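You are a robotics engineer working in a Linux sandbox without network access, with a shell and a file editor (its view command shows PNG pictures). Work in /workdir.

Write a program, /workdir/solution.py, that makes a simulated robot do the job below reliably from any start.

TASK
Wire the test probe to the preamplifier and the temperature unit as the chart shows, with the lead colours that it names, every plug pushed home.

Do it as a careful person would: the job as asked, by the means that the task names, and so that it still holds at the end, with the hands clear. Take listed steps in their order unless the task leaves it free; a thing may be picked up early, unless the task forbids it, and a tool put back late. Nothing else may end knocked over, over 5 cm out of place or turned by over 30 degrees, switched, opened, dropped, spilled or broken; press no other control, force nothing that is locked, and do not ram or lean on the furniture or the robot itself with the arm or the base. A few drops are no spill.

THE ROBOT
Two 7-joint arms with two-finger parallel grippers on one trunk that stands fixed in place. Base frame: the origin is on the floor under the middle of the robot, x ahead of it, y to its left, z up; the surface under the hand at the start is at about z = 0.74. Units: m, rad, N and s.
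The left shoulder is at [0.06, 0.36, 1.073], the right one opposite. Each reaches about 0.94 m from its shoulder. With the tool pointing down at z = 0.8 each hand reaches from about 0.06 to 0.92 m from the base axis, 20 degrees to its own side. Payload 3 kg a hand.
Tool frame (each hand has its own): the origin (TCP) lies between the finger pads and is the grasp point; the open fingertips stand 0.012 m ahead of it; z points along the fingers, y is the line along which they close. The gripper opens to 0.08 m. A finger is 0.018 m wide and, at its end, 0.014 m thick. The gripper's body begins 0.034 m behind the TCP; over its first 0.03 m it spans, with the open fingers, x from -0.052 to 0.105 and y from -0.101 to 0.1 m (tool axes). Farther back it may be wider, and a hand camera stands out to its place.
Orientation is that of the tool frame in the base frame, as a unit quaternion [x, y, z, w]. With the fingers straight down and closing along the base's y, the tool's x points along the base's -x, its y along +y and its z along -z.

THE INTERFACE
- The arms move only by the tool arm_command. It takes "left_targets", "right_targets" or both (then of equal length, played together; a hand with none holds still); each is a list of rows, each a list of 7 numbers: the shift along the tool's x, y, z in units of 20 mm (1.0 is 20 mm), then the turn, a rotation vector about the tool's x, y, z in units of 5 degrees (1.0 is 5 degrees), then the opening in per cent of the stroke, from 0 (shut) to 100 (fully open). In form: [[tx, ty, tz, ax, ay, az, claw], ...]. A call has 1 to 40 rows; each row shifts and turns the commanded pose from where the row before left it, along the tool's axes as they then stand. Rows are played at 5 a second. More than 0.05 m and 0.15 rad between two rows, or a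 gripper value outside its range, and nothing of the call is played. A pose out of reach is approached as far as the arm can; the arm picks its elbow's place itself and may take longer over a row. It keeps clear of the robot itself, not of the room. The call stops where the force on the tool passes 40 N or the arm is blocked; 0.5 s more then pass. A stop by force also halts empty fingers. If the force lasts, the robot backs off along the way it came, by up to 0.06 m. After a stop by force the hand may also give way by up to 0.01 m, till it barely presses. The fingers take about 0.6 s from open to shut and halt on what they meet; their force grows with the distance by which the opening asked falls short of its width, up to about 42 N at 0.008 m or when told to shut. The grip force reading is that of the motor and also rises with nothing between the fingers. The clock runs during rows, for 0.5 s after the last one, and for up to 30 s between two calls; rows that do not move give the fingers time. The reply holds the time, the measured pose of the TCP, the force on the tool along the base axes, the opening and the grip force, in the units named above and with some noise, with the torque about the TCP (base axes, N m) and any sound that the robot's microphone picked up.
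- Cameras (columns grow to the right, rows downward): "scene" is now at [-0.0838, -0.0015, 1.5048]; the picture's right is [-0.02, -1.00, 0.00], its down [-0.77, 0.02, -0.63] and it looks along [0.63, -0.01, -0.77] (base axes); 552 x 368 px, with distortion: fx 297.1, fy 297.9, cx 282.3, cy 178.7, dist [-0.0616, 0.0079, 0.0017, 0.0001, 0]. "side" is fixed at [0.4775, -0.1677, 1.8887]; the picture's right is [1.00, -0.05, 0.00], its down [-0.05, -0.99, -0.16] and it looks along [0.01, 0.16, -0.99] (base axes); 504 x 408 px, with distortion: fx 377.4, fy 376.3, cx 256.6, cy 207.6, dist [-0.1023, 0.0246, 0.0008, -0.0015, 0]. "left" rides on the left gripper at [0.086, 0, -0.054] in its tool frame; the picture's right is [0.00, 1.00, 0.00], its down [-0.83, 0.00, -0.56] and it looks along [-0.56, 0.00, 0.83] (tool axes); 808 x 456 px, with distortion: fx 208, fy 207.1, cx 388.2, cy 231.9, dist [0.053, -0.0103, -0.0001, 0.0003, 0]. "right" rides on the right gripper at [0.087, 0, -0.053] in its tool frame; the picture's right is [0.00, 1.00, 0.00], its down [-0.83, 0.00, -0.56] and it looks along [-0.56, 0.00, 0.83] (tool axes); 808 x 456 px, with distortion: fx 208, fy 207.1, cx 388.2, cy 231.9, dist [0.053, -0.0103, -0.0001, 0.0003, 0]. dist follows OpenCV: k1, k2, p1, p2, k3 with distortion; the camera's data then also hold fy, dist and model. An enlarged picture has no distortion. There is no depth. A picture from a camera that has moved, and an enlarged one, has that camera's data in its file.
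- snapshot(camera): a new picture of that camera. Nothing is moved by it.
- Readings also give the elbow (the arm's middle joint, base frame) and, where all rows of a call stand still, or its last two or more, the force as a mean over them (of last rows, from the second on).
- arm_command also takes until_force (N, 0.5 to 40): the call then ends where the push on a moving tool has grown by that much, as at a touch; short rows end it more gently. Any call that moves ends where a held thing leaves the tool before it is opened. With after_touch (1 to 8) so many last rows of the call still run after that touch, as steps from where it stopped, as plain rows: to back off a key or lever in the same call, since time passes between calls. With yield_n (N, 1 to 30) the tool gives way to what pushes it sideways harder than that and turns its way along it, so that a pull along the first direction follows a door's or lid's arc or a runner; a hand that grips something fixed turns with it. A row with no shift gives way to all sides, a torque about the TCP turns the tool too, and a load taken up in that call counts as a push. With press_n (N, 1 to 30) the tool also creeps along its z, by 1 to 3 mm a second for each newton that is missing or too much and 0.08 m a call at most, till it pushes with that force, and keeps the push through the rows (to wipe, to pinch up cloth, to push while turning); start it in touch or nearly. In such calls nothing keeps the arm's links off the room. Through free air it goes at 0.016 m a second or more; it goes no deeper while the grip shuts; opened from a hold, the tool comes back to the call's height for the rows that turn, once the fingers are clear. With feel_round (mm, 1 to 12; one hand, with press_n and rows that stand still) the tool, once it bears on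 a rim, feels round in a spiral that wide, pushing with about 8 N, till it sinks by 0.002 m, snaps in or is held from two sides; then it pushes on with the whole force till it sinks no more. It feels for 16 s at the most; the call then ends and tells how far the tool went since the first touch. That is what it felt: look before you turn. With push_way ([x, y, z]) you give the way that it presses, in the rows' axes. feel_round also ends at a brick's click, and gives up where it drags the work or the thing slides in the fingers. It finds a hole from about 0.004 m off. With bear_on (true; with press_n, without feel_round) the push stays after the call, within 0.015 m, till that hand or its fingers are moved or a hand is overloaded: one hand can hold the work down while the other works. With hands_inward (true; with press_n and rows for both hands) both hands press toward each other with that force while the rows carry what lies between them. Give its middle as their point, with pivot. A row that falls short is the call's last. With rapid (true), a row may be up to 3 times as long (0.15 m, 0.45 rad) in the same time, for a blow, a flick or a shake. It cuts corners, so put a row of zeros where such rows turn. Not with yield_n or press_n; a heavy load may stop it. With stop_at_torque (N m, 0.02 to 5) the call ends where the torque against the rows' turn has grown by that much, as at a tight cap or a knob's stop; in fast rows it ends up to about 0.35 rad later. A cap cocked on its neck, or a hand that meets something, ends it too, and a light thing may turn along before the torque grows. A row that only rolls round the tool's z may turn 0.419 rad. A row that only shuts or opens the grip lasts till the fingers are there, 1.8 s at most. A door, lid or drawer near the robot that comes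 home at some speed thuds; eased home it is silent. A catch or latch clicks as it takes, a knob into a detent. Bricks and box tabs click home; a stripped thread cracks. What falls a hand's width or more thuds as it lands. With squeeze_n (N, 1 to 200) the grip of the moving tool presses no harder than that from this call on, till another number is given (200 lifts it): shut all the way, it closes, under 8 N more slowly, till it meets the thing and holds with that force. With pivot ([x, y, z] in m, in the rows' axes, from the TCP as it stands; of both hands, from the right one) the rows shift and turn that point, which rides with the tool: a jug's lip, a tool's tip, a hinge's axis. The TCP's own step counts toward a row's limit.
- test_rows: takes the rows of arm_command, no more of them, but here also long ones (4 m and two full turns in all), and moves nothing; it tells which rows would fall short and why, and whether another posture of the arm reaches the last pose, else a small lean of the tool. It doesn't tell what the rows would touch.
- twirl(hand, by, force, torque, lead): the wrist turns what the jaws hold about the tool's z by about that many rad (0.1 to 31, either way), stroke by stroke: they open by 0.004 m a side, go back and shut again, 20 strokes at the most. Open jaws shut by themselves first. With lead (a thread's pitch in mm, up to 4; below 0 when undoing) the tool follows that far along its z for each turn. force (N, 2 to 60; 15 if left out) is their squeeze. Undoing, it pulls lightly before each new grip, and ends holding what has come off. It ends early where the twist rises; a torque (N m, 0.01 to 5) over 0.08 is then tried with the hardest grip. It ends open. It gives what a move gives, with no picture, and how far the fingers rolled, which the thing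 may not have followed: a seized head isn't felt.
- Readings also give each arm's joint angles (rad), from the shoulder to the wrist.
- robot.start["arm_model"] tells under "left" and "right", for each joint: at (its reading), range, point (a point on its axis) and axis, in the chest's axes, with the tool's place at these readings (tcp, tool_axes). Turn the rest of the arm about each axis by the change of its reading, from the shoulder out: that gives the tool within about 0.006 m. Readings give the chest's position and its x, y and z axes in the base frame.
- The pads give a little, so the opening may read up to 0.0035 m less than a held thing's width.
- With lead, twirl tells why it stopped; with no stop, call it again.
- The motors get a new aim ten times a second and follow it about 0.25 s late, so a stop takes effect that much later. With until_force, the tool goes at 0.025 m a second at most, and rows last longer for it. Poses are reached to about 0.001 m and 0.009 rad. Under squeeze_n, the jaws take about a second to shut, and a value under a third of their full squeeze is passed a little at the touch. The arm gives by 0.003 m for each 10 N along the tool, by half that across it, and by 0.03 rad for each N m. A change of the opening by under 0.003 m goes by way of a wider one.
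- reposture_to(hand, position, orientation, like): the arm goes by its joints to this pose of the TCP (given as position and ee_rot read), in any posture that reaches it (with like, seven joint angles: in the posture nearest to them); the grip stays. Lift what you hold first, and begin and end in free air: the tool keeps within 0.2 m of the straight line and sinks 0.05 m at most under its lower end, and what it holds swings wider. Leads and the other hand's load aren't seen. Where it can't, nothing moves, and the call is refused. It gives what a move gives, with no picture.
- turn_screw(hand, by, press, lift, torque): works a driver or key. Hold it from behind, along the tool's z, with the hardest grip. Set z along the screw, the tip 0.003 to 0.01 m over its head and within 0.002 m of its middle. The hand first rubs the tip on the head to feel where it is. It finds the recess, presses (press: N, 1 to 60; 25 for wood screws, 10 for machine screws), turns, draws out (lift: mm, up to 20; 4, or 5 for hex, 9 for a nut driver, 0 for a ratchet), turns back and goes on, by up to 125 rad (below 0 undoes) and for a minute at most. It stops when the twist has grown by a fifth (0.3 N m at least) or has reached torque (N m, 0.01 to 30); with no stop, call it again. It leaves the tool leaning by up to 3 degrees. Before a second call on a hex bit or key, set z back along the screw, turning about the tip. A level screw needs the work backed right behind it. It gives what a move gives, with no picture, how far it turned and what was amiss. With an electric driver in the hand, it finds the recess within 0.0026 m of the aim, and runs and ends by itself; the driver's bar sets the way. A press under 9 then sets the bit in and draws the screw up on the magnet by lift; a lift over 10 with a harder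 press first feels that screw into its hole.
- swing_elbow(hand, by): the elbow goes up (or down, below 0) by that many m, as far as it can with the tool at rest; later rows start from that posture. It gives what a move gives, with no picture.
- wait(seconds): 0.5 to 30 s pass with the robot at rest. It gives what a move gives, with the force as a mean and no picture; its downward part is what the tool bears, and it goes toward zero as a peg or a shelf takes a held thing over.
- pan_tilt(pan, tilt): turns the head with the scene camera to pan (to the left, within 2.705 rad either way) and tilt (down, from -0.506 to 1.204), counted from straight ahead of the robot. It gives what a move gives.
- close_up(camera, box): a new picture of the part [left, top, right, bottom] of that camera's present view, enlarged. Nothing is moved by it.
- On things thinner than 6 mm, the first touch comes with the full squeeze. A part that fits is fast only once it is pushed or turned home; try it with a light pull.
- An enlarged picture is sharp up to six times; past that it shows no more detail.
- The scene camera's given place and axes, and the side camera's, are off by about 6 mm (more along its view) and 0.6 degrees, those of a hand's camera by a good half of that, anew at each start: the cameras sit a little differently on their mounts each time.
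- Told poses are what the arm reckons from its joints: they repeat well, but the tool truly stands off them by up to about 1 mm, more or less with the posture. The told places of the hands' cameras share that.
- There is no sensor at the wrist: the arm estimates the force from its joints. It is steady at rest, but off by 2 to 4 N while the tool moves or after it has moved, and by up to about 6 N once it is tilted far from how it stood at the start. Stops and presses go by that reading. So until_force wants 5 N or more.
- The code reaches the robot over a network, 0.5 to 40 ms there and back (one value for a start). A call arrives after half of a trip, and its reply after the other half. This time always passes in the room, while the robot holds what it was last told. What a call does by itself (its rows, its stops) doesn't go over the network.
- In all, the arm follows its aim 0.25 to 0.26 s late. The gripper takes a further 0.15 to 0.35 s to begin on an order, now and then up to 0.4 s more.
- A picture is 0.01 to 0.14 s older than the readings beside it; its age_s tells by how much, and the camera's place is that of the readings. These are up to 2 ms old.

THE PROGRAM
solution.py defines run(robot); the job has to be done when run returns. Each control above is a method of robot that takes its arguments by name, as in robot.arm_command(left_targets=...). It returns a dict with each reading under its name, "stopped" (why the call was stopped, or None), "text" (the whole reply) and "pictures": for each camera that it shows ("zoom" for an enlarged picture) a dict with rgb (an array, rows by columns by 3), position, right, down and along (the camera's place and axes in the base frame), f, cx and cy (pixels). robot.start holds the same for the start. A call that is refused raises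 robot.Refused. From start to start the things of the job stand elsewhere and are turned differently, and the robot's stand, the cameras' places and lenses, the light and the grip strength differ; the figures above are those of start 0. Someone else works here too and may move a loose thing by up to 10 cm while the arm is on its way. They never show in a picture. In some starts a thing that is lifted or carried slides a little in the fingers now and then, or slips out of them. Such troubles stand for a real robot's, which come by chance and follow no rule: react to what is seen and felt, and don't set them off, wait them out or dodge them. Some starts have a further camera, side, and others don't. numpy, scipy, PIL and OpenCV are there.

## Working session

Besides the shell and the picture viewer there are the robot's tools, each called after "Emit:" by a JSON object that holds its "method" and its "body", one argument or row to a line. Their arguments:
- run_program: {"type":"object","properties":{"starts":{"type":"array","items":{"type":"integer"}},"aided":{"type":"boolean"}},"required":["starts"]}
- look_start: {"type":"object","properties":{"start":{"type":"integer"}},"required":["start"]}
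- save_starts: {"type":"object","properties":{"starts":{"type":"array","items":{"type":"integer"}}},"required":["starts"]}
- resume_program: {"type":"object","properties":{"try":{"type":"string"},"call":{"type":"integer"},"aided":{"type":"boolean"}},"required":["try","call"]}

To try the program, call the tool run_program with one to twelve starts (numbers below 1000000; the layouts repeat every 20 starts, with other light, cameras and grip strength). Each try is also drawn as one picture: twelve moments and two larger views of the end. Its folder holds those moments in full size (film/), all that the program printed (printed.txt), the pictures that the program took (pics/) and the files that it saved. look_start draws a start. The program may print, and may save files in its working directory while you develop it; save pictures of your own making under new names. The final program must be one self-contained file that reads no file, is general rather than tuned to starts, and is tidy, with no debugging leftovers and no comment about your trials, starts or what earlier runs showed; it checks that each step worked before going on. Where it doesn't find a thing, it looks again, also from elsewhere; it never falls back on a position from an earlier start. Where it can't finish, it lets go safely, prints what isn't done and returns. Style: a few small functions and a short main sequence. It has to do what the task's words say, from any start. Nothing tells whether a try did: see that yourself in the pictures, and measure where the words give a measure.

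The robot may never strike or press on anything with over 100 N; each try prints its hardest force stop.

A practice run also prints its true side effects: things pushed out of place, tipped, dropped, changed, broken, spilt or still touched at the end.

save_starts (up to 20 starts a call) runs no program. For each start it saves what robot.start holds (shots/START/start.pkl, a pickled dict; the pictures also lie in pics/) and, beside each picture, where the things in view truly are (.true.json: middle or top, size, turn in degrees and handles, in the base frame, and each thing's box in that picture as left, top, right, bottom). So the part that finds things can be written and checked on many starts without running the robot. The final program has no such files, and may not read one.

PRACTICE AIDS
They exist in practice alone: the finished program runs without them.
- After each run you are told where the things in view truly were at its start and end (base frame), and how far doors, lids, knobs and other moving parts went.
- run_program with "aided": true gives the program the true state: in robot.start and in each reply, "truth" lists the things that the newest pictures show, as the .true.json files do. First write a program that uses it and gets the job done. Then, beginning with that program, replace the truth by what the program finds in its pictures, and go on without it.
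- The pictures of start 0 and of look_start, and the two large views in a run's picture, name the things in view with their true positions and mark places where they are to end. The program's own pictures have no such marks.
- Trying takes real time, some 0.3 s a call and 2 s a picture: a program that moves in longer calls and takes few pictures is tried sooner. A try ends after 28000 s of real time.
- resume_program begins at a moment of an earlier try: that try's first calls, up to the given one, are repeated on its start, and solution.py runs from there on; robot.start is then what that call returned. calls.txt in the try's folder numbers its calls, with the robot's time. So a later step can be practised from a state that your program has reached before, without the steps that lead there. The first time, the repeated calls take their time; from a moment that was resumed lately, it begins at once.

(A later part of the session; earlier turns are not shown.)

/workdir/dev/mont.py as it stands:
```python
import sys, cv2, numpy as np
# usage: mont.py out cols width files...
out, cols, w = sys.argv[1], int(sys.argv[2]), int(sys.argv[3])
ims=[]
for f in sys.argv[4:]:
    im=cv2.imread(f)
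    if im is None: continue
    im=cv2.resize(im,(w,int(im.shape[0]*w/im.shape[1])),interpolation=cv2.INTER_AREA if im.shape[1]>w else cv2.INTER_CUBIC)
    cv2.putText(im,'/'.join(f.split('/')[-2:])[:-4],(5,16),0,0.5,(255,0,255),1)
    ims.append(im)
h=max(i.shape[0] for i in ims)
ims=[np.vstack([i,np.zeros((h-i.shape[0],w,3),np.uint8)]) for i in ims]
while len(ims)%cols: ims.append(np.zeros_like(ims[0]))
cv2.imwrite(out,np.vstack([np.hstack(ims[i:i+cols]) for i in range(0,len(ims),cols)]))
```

View /workdir/v/m.jpg

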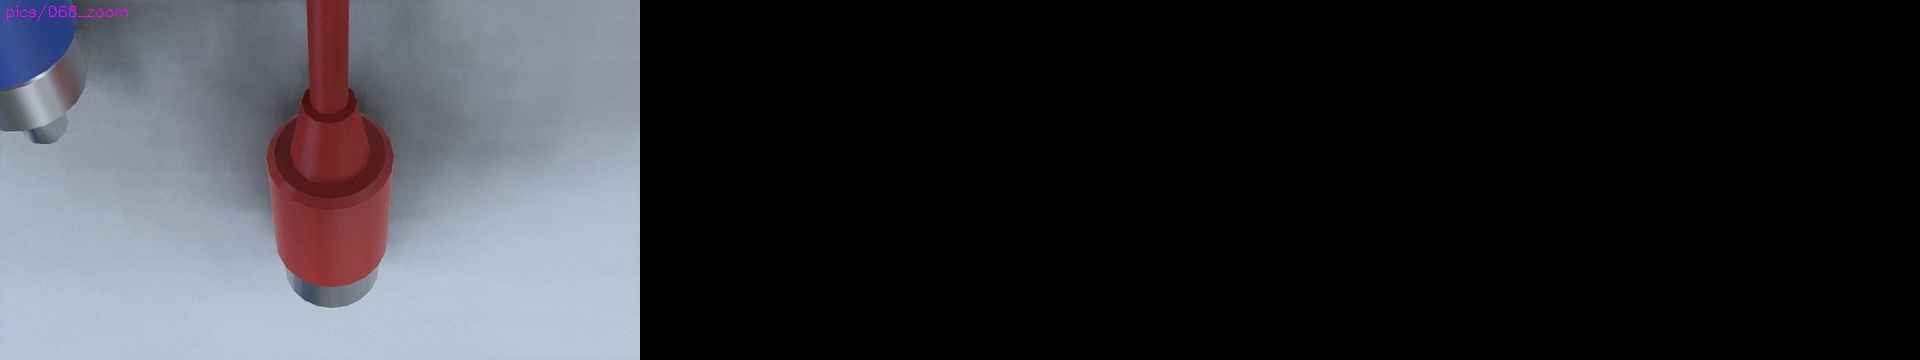

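```bash
cd /workdir && python3 dev/mont.py v/m.jpg 3 600 runs/014_start1/pics/08[0358]_*.png runs/014_start1/pics/090_*.png runs/014_start1/pics/081_*.png $(ls runs/014_start0/pics/*_left.png | tail -n 2) $(ls runs/014_start0/pics/*_zoom.png | tail -n 2 | head -1); tail -3 runs/014_start1/calls.txt | cut -c1-200
```

```text
119 151.8 s arm_command
120 152.9 s arm_command
121 154.2 s arm_command
```

View /workdir/v/m.jpg

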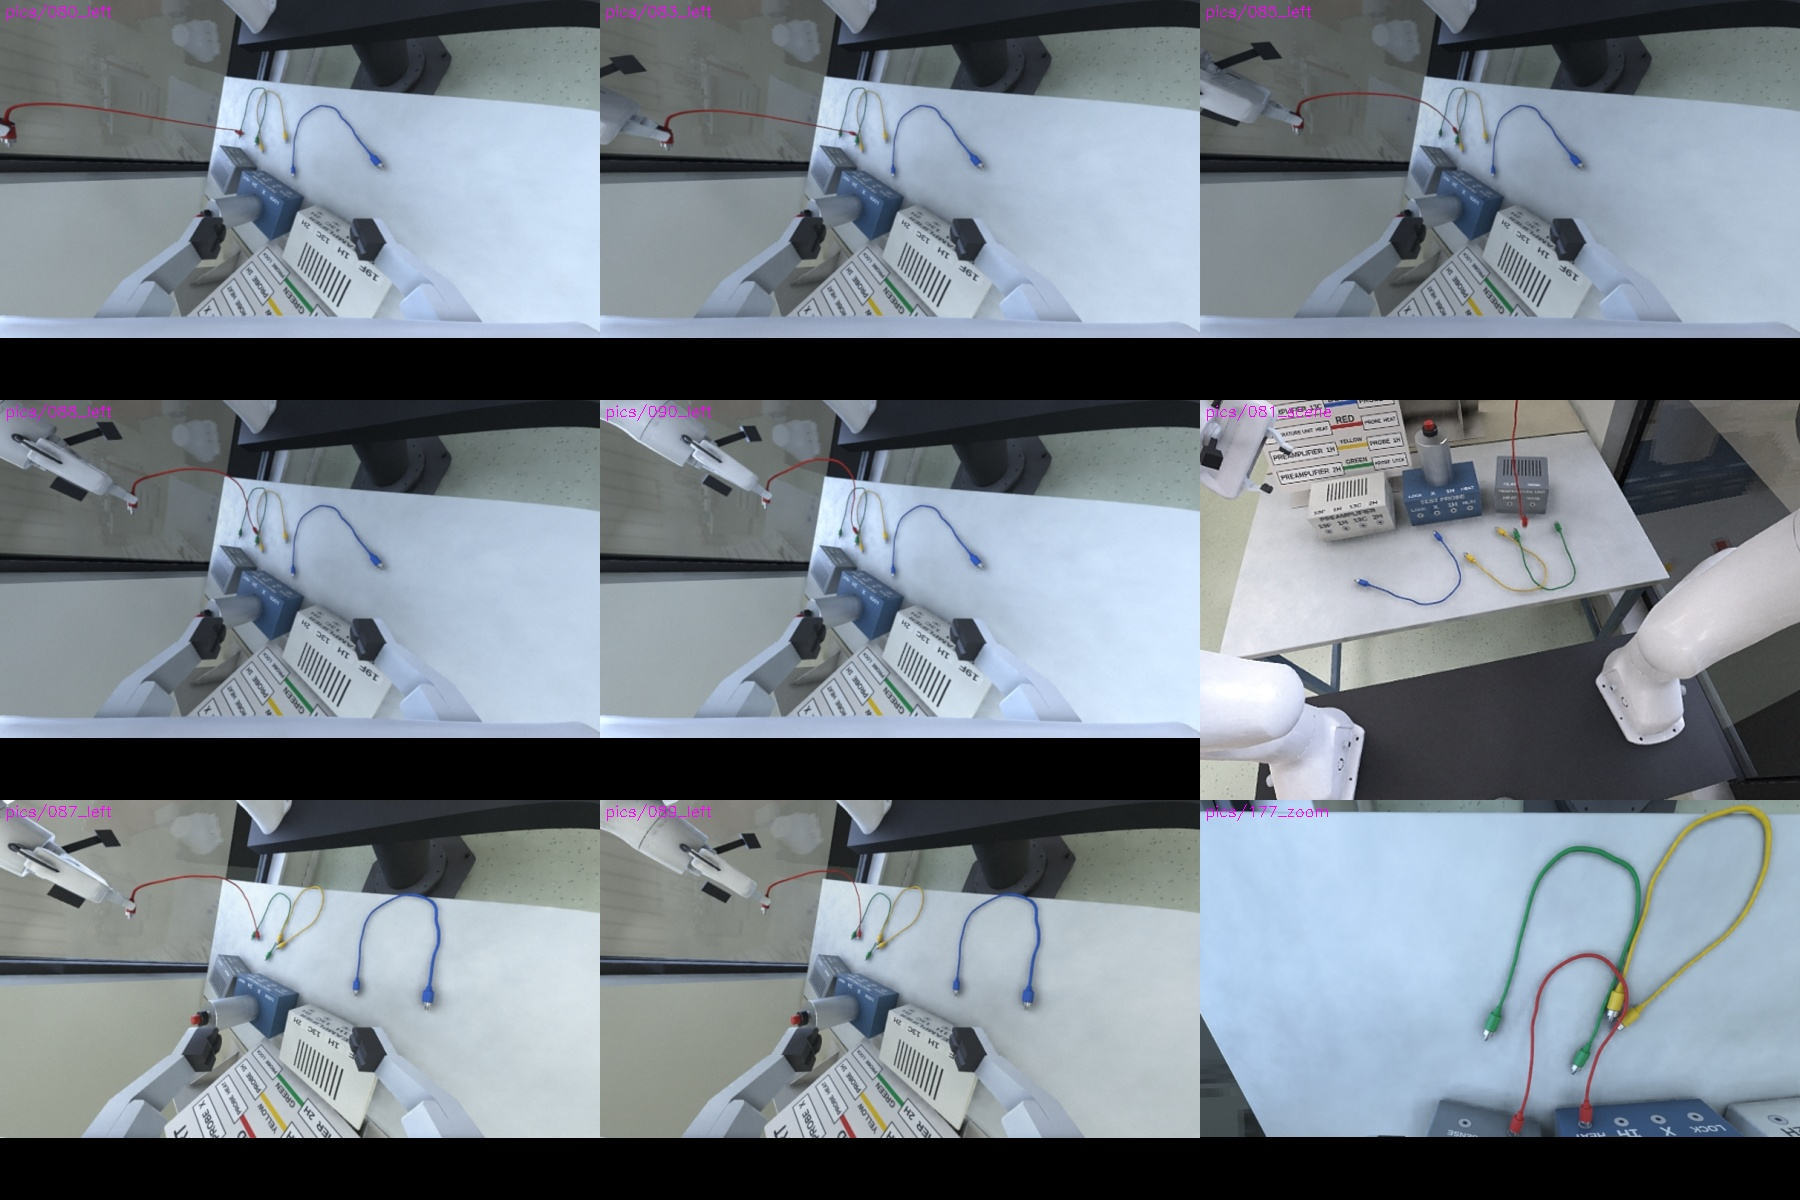

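```bash
cd /workdir && grep -E "CHOOSE|MEASURE|SIGHT|SEATED|SNAG|REDISCOVER|REPOSTURE" runs/012_start4/log.txt | cut -c1-200; grep -n "stopped\|left\b.*fingers\|slip" runs/012_start4/log.txt | grep -v "mean force" | cut -c1-330 | head
```

```text
[53] CHOOSE 0.2741 left blue (0.5128 0.1812 0.7480 y4.8 p-0.0 r0.0) skew 0 clutter 0.0 (0.5683 0.1545 0.7854 y-5.5 p-0.0 r0.0)
[58] MEASURE (0.5131 0.1826 0.7484 y4.3 p-2.4 r-0.0) 0.3772 clutter 0.0 T[ 1.   0.3 -0.4] y-0 tilt90
[68] SIGHT (-0.0000 0.0000 0.0002 y-0.0 p0.8 r-0.0) 0.2422 box (0.0000 0.0008 -0.0000 y0.0 p-0.0 r0.0) true in hand T[ 0.4 -0.  -0.6] y-1 tilt92
[90] SEATED blue (-0.0009 0.0001 0.0000 y0.1 p-0.0 r0.0) 0.3574 T[ 0.5  0.2 -0.3] y-1 tilt91
[99] CHOOSE 0.2805 right red (0.5394 -0.1326 0.7480 y2.6 p-0.0 r0.0) skew 0 clutter 0.0 (0.5840 -0.1597 0.7852 y-0.2 p-0.0 r0.0)
[104] MEASURE (0.5396 -0.1331 0.7479 y2.2 p-2.5 r-0.0) 0.4417 clutter 0.0 T[0.4 0.1 0.1] y-0 tilt90
[114] SIGHT (-0.0000 0.0000 0.0002 y0.0 p-1.2 r0.0) 0.3712 box (0.0011 -0.0003 -0.0011 y-1.1 p-0.0 r0.0) true in hand T[0.6 0.5 0.4] y0 tilt90
[135] SEATED red (-0.0003 0.0003 0.0000 y-0.0 p-0.0 r0.0) 0.4384 T[ 0.6 -0.7  0.6] y-1 tilt89
[144] CHOOSE 0.2906 right yellow (0.5265 -0.2110 0.7480 y6.4 p-0.0 r0.0) skew 0 clutter 0.0 (0.5843 -0.1092 0.7854 y0.2 p-0.0 r0.0)
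[149] MEASURE (0.5262 -0.2118 0.7486 y6.4 p-2.9 r-0.0) 0.4764 clutter 0.0 T[ 0.8 -0.3 -0.6] y-0 tilt90
[159] SIGHT (0.0000 0.0000 0.0004 y0.0 p-1.4 r-0.0) 0.3844 box (0.0001 -0.0004 -0.0007 y-0.5 p-0.0 r0.0) true in hand T[1.7 0.2 0.2] y0 tilt90
[181] SEATED yellow (-0.0004 -0.0002 0.0000 y0.4 p-0.0 r0.0) 0.4504 T[ 0.8 -0.9 -0.5] y0 tilt90
[190] CHOOSE 0.3357 left blue (0.5032 0.3127 0.7480 y7.6 p-0.0 r0.0) skew 0 clutter 0.0 (0.5845 -0.0592 0.7855 y-0.3 p-0.0 r0.0)
[195] MEASURE (0.5043 0.3147 0.7481 y7.0 p-1.8 r0.0) 0.3934 clutter 0.0 T[ 0.7  0.2 -0.1] y-0 tilt90
[205] SIGHT (-0.0001 0.0000 0.0000 y-0.0 p2.0 r0.0) 0.2984 box (-0.0001 0.0003 -0.0004 y-0.6 p-0.0 r0.0) true in hand T[ 1.2  0.2 -1. ] y0 tilt93
[225] SEATED blue (-0.0010 -0.0002 0.0000 y-0.4 p-0.0 r0.0) 0.2631 T[ 0.4 -0.  -0.7] y-0 tilt91
[234] CHOOSE 0.4472 right red (0.5349 -0.0026 0.7480 y7.1 p-0.0 r0.0) skew -15 clutter 0.0 (0.5739 -0.2882 0.7852 y-4.9 p-0.0 r0.0)
[239] MEASURE (0.5351 -0.0009 0.7483 y7.1 p-2.3 r-0.0) 0.4468 clutter 0.0 T[ 0.9 -0.2 -0.2] y1 tilt90
[249] SIGHT (0.0000 0.0000 0.0010 y0.0 p-0.6 r0.0) 0.3578 box (-0.0001 -0.0000 -0.0003 y0.3 p-0.0 r0.0) true in hand T[2.7 0.4 0.9] y-0 tilt92
[270] SEATED red (-0.0007 0.0000 0.0000 y0.1 p-0.0 r0.0) 0.4527 T[ 0.  -0.4 -0.6] y-0 tilt90
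[291] CHOOSE 0.8755 left green (0.4826 -0.3017 0.7480 y-12.0 p-0.0 r0.0) skew 0 clutter 0.0 (0.5845 -0.0100 0.7857 y0.0 p-0.0 r0.0)
[296] MEASURE (0.4819 -0.3020 0.7489 y-12.1 p-2.9 r-0.1) 0.3056 clutter 0.0 T[ 1.1  0.2 -0.9] y0 tilt90
[306] SIGHT (0.0000 0.0000 -0.0003 y0.0 p-0.5 r0.0) 0.2251 box False true in hand T[ 1.3 -0.1 -1.3] y-0 tilt92
[326] SEATED green (-0.0026 -0.0002 0.0000 y-0.0 p-0.0 r0.0) 0.2892 T[-0.9  0.3 -0.4] y0 tilt91
[335] CHOOSE 0.746 left green (0.4446 -0.3318 0.7480 y-72.0 p-0.0 r0.0) skew 30 clutter 0.0 (0.5637 0.1047 0.7853 y-5.4 p-0.0 r0.0)
[340] MEASURE (0.4454 -0.3330 0.7482 y-69.4 p-3.6 r-0.0) 0.2977 clutter 0.0 T[-0.1 -0.3 -0.2] y-2 tilt90
[350] SIGHT (-0.0000 0.0000 0.0013 y-0.0 p-1.5 r0.0) 0.2158 box False true in hand T[2.4 0.1 0.8] y1 tilt92
[370] SEATED green (-0.0004 -0.0002 0.0000 y1.0 p-0.0 r0.0) 0.2779 T[-0.3 -0.1 -0.5] y0 tilt90
[376] SNAG2 no plug can be taken
```

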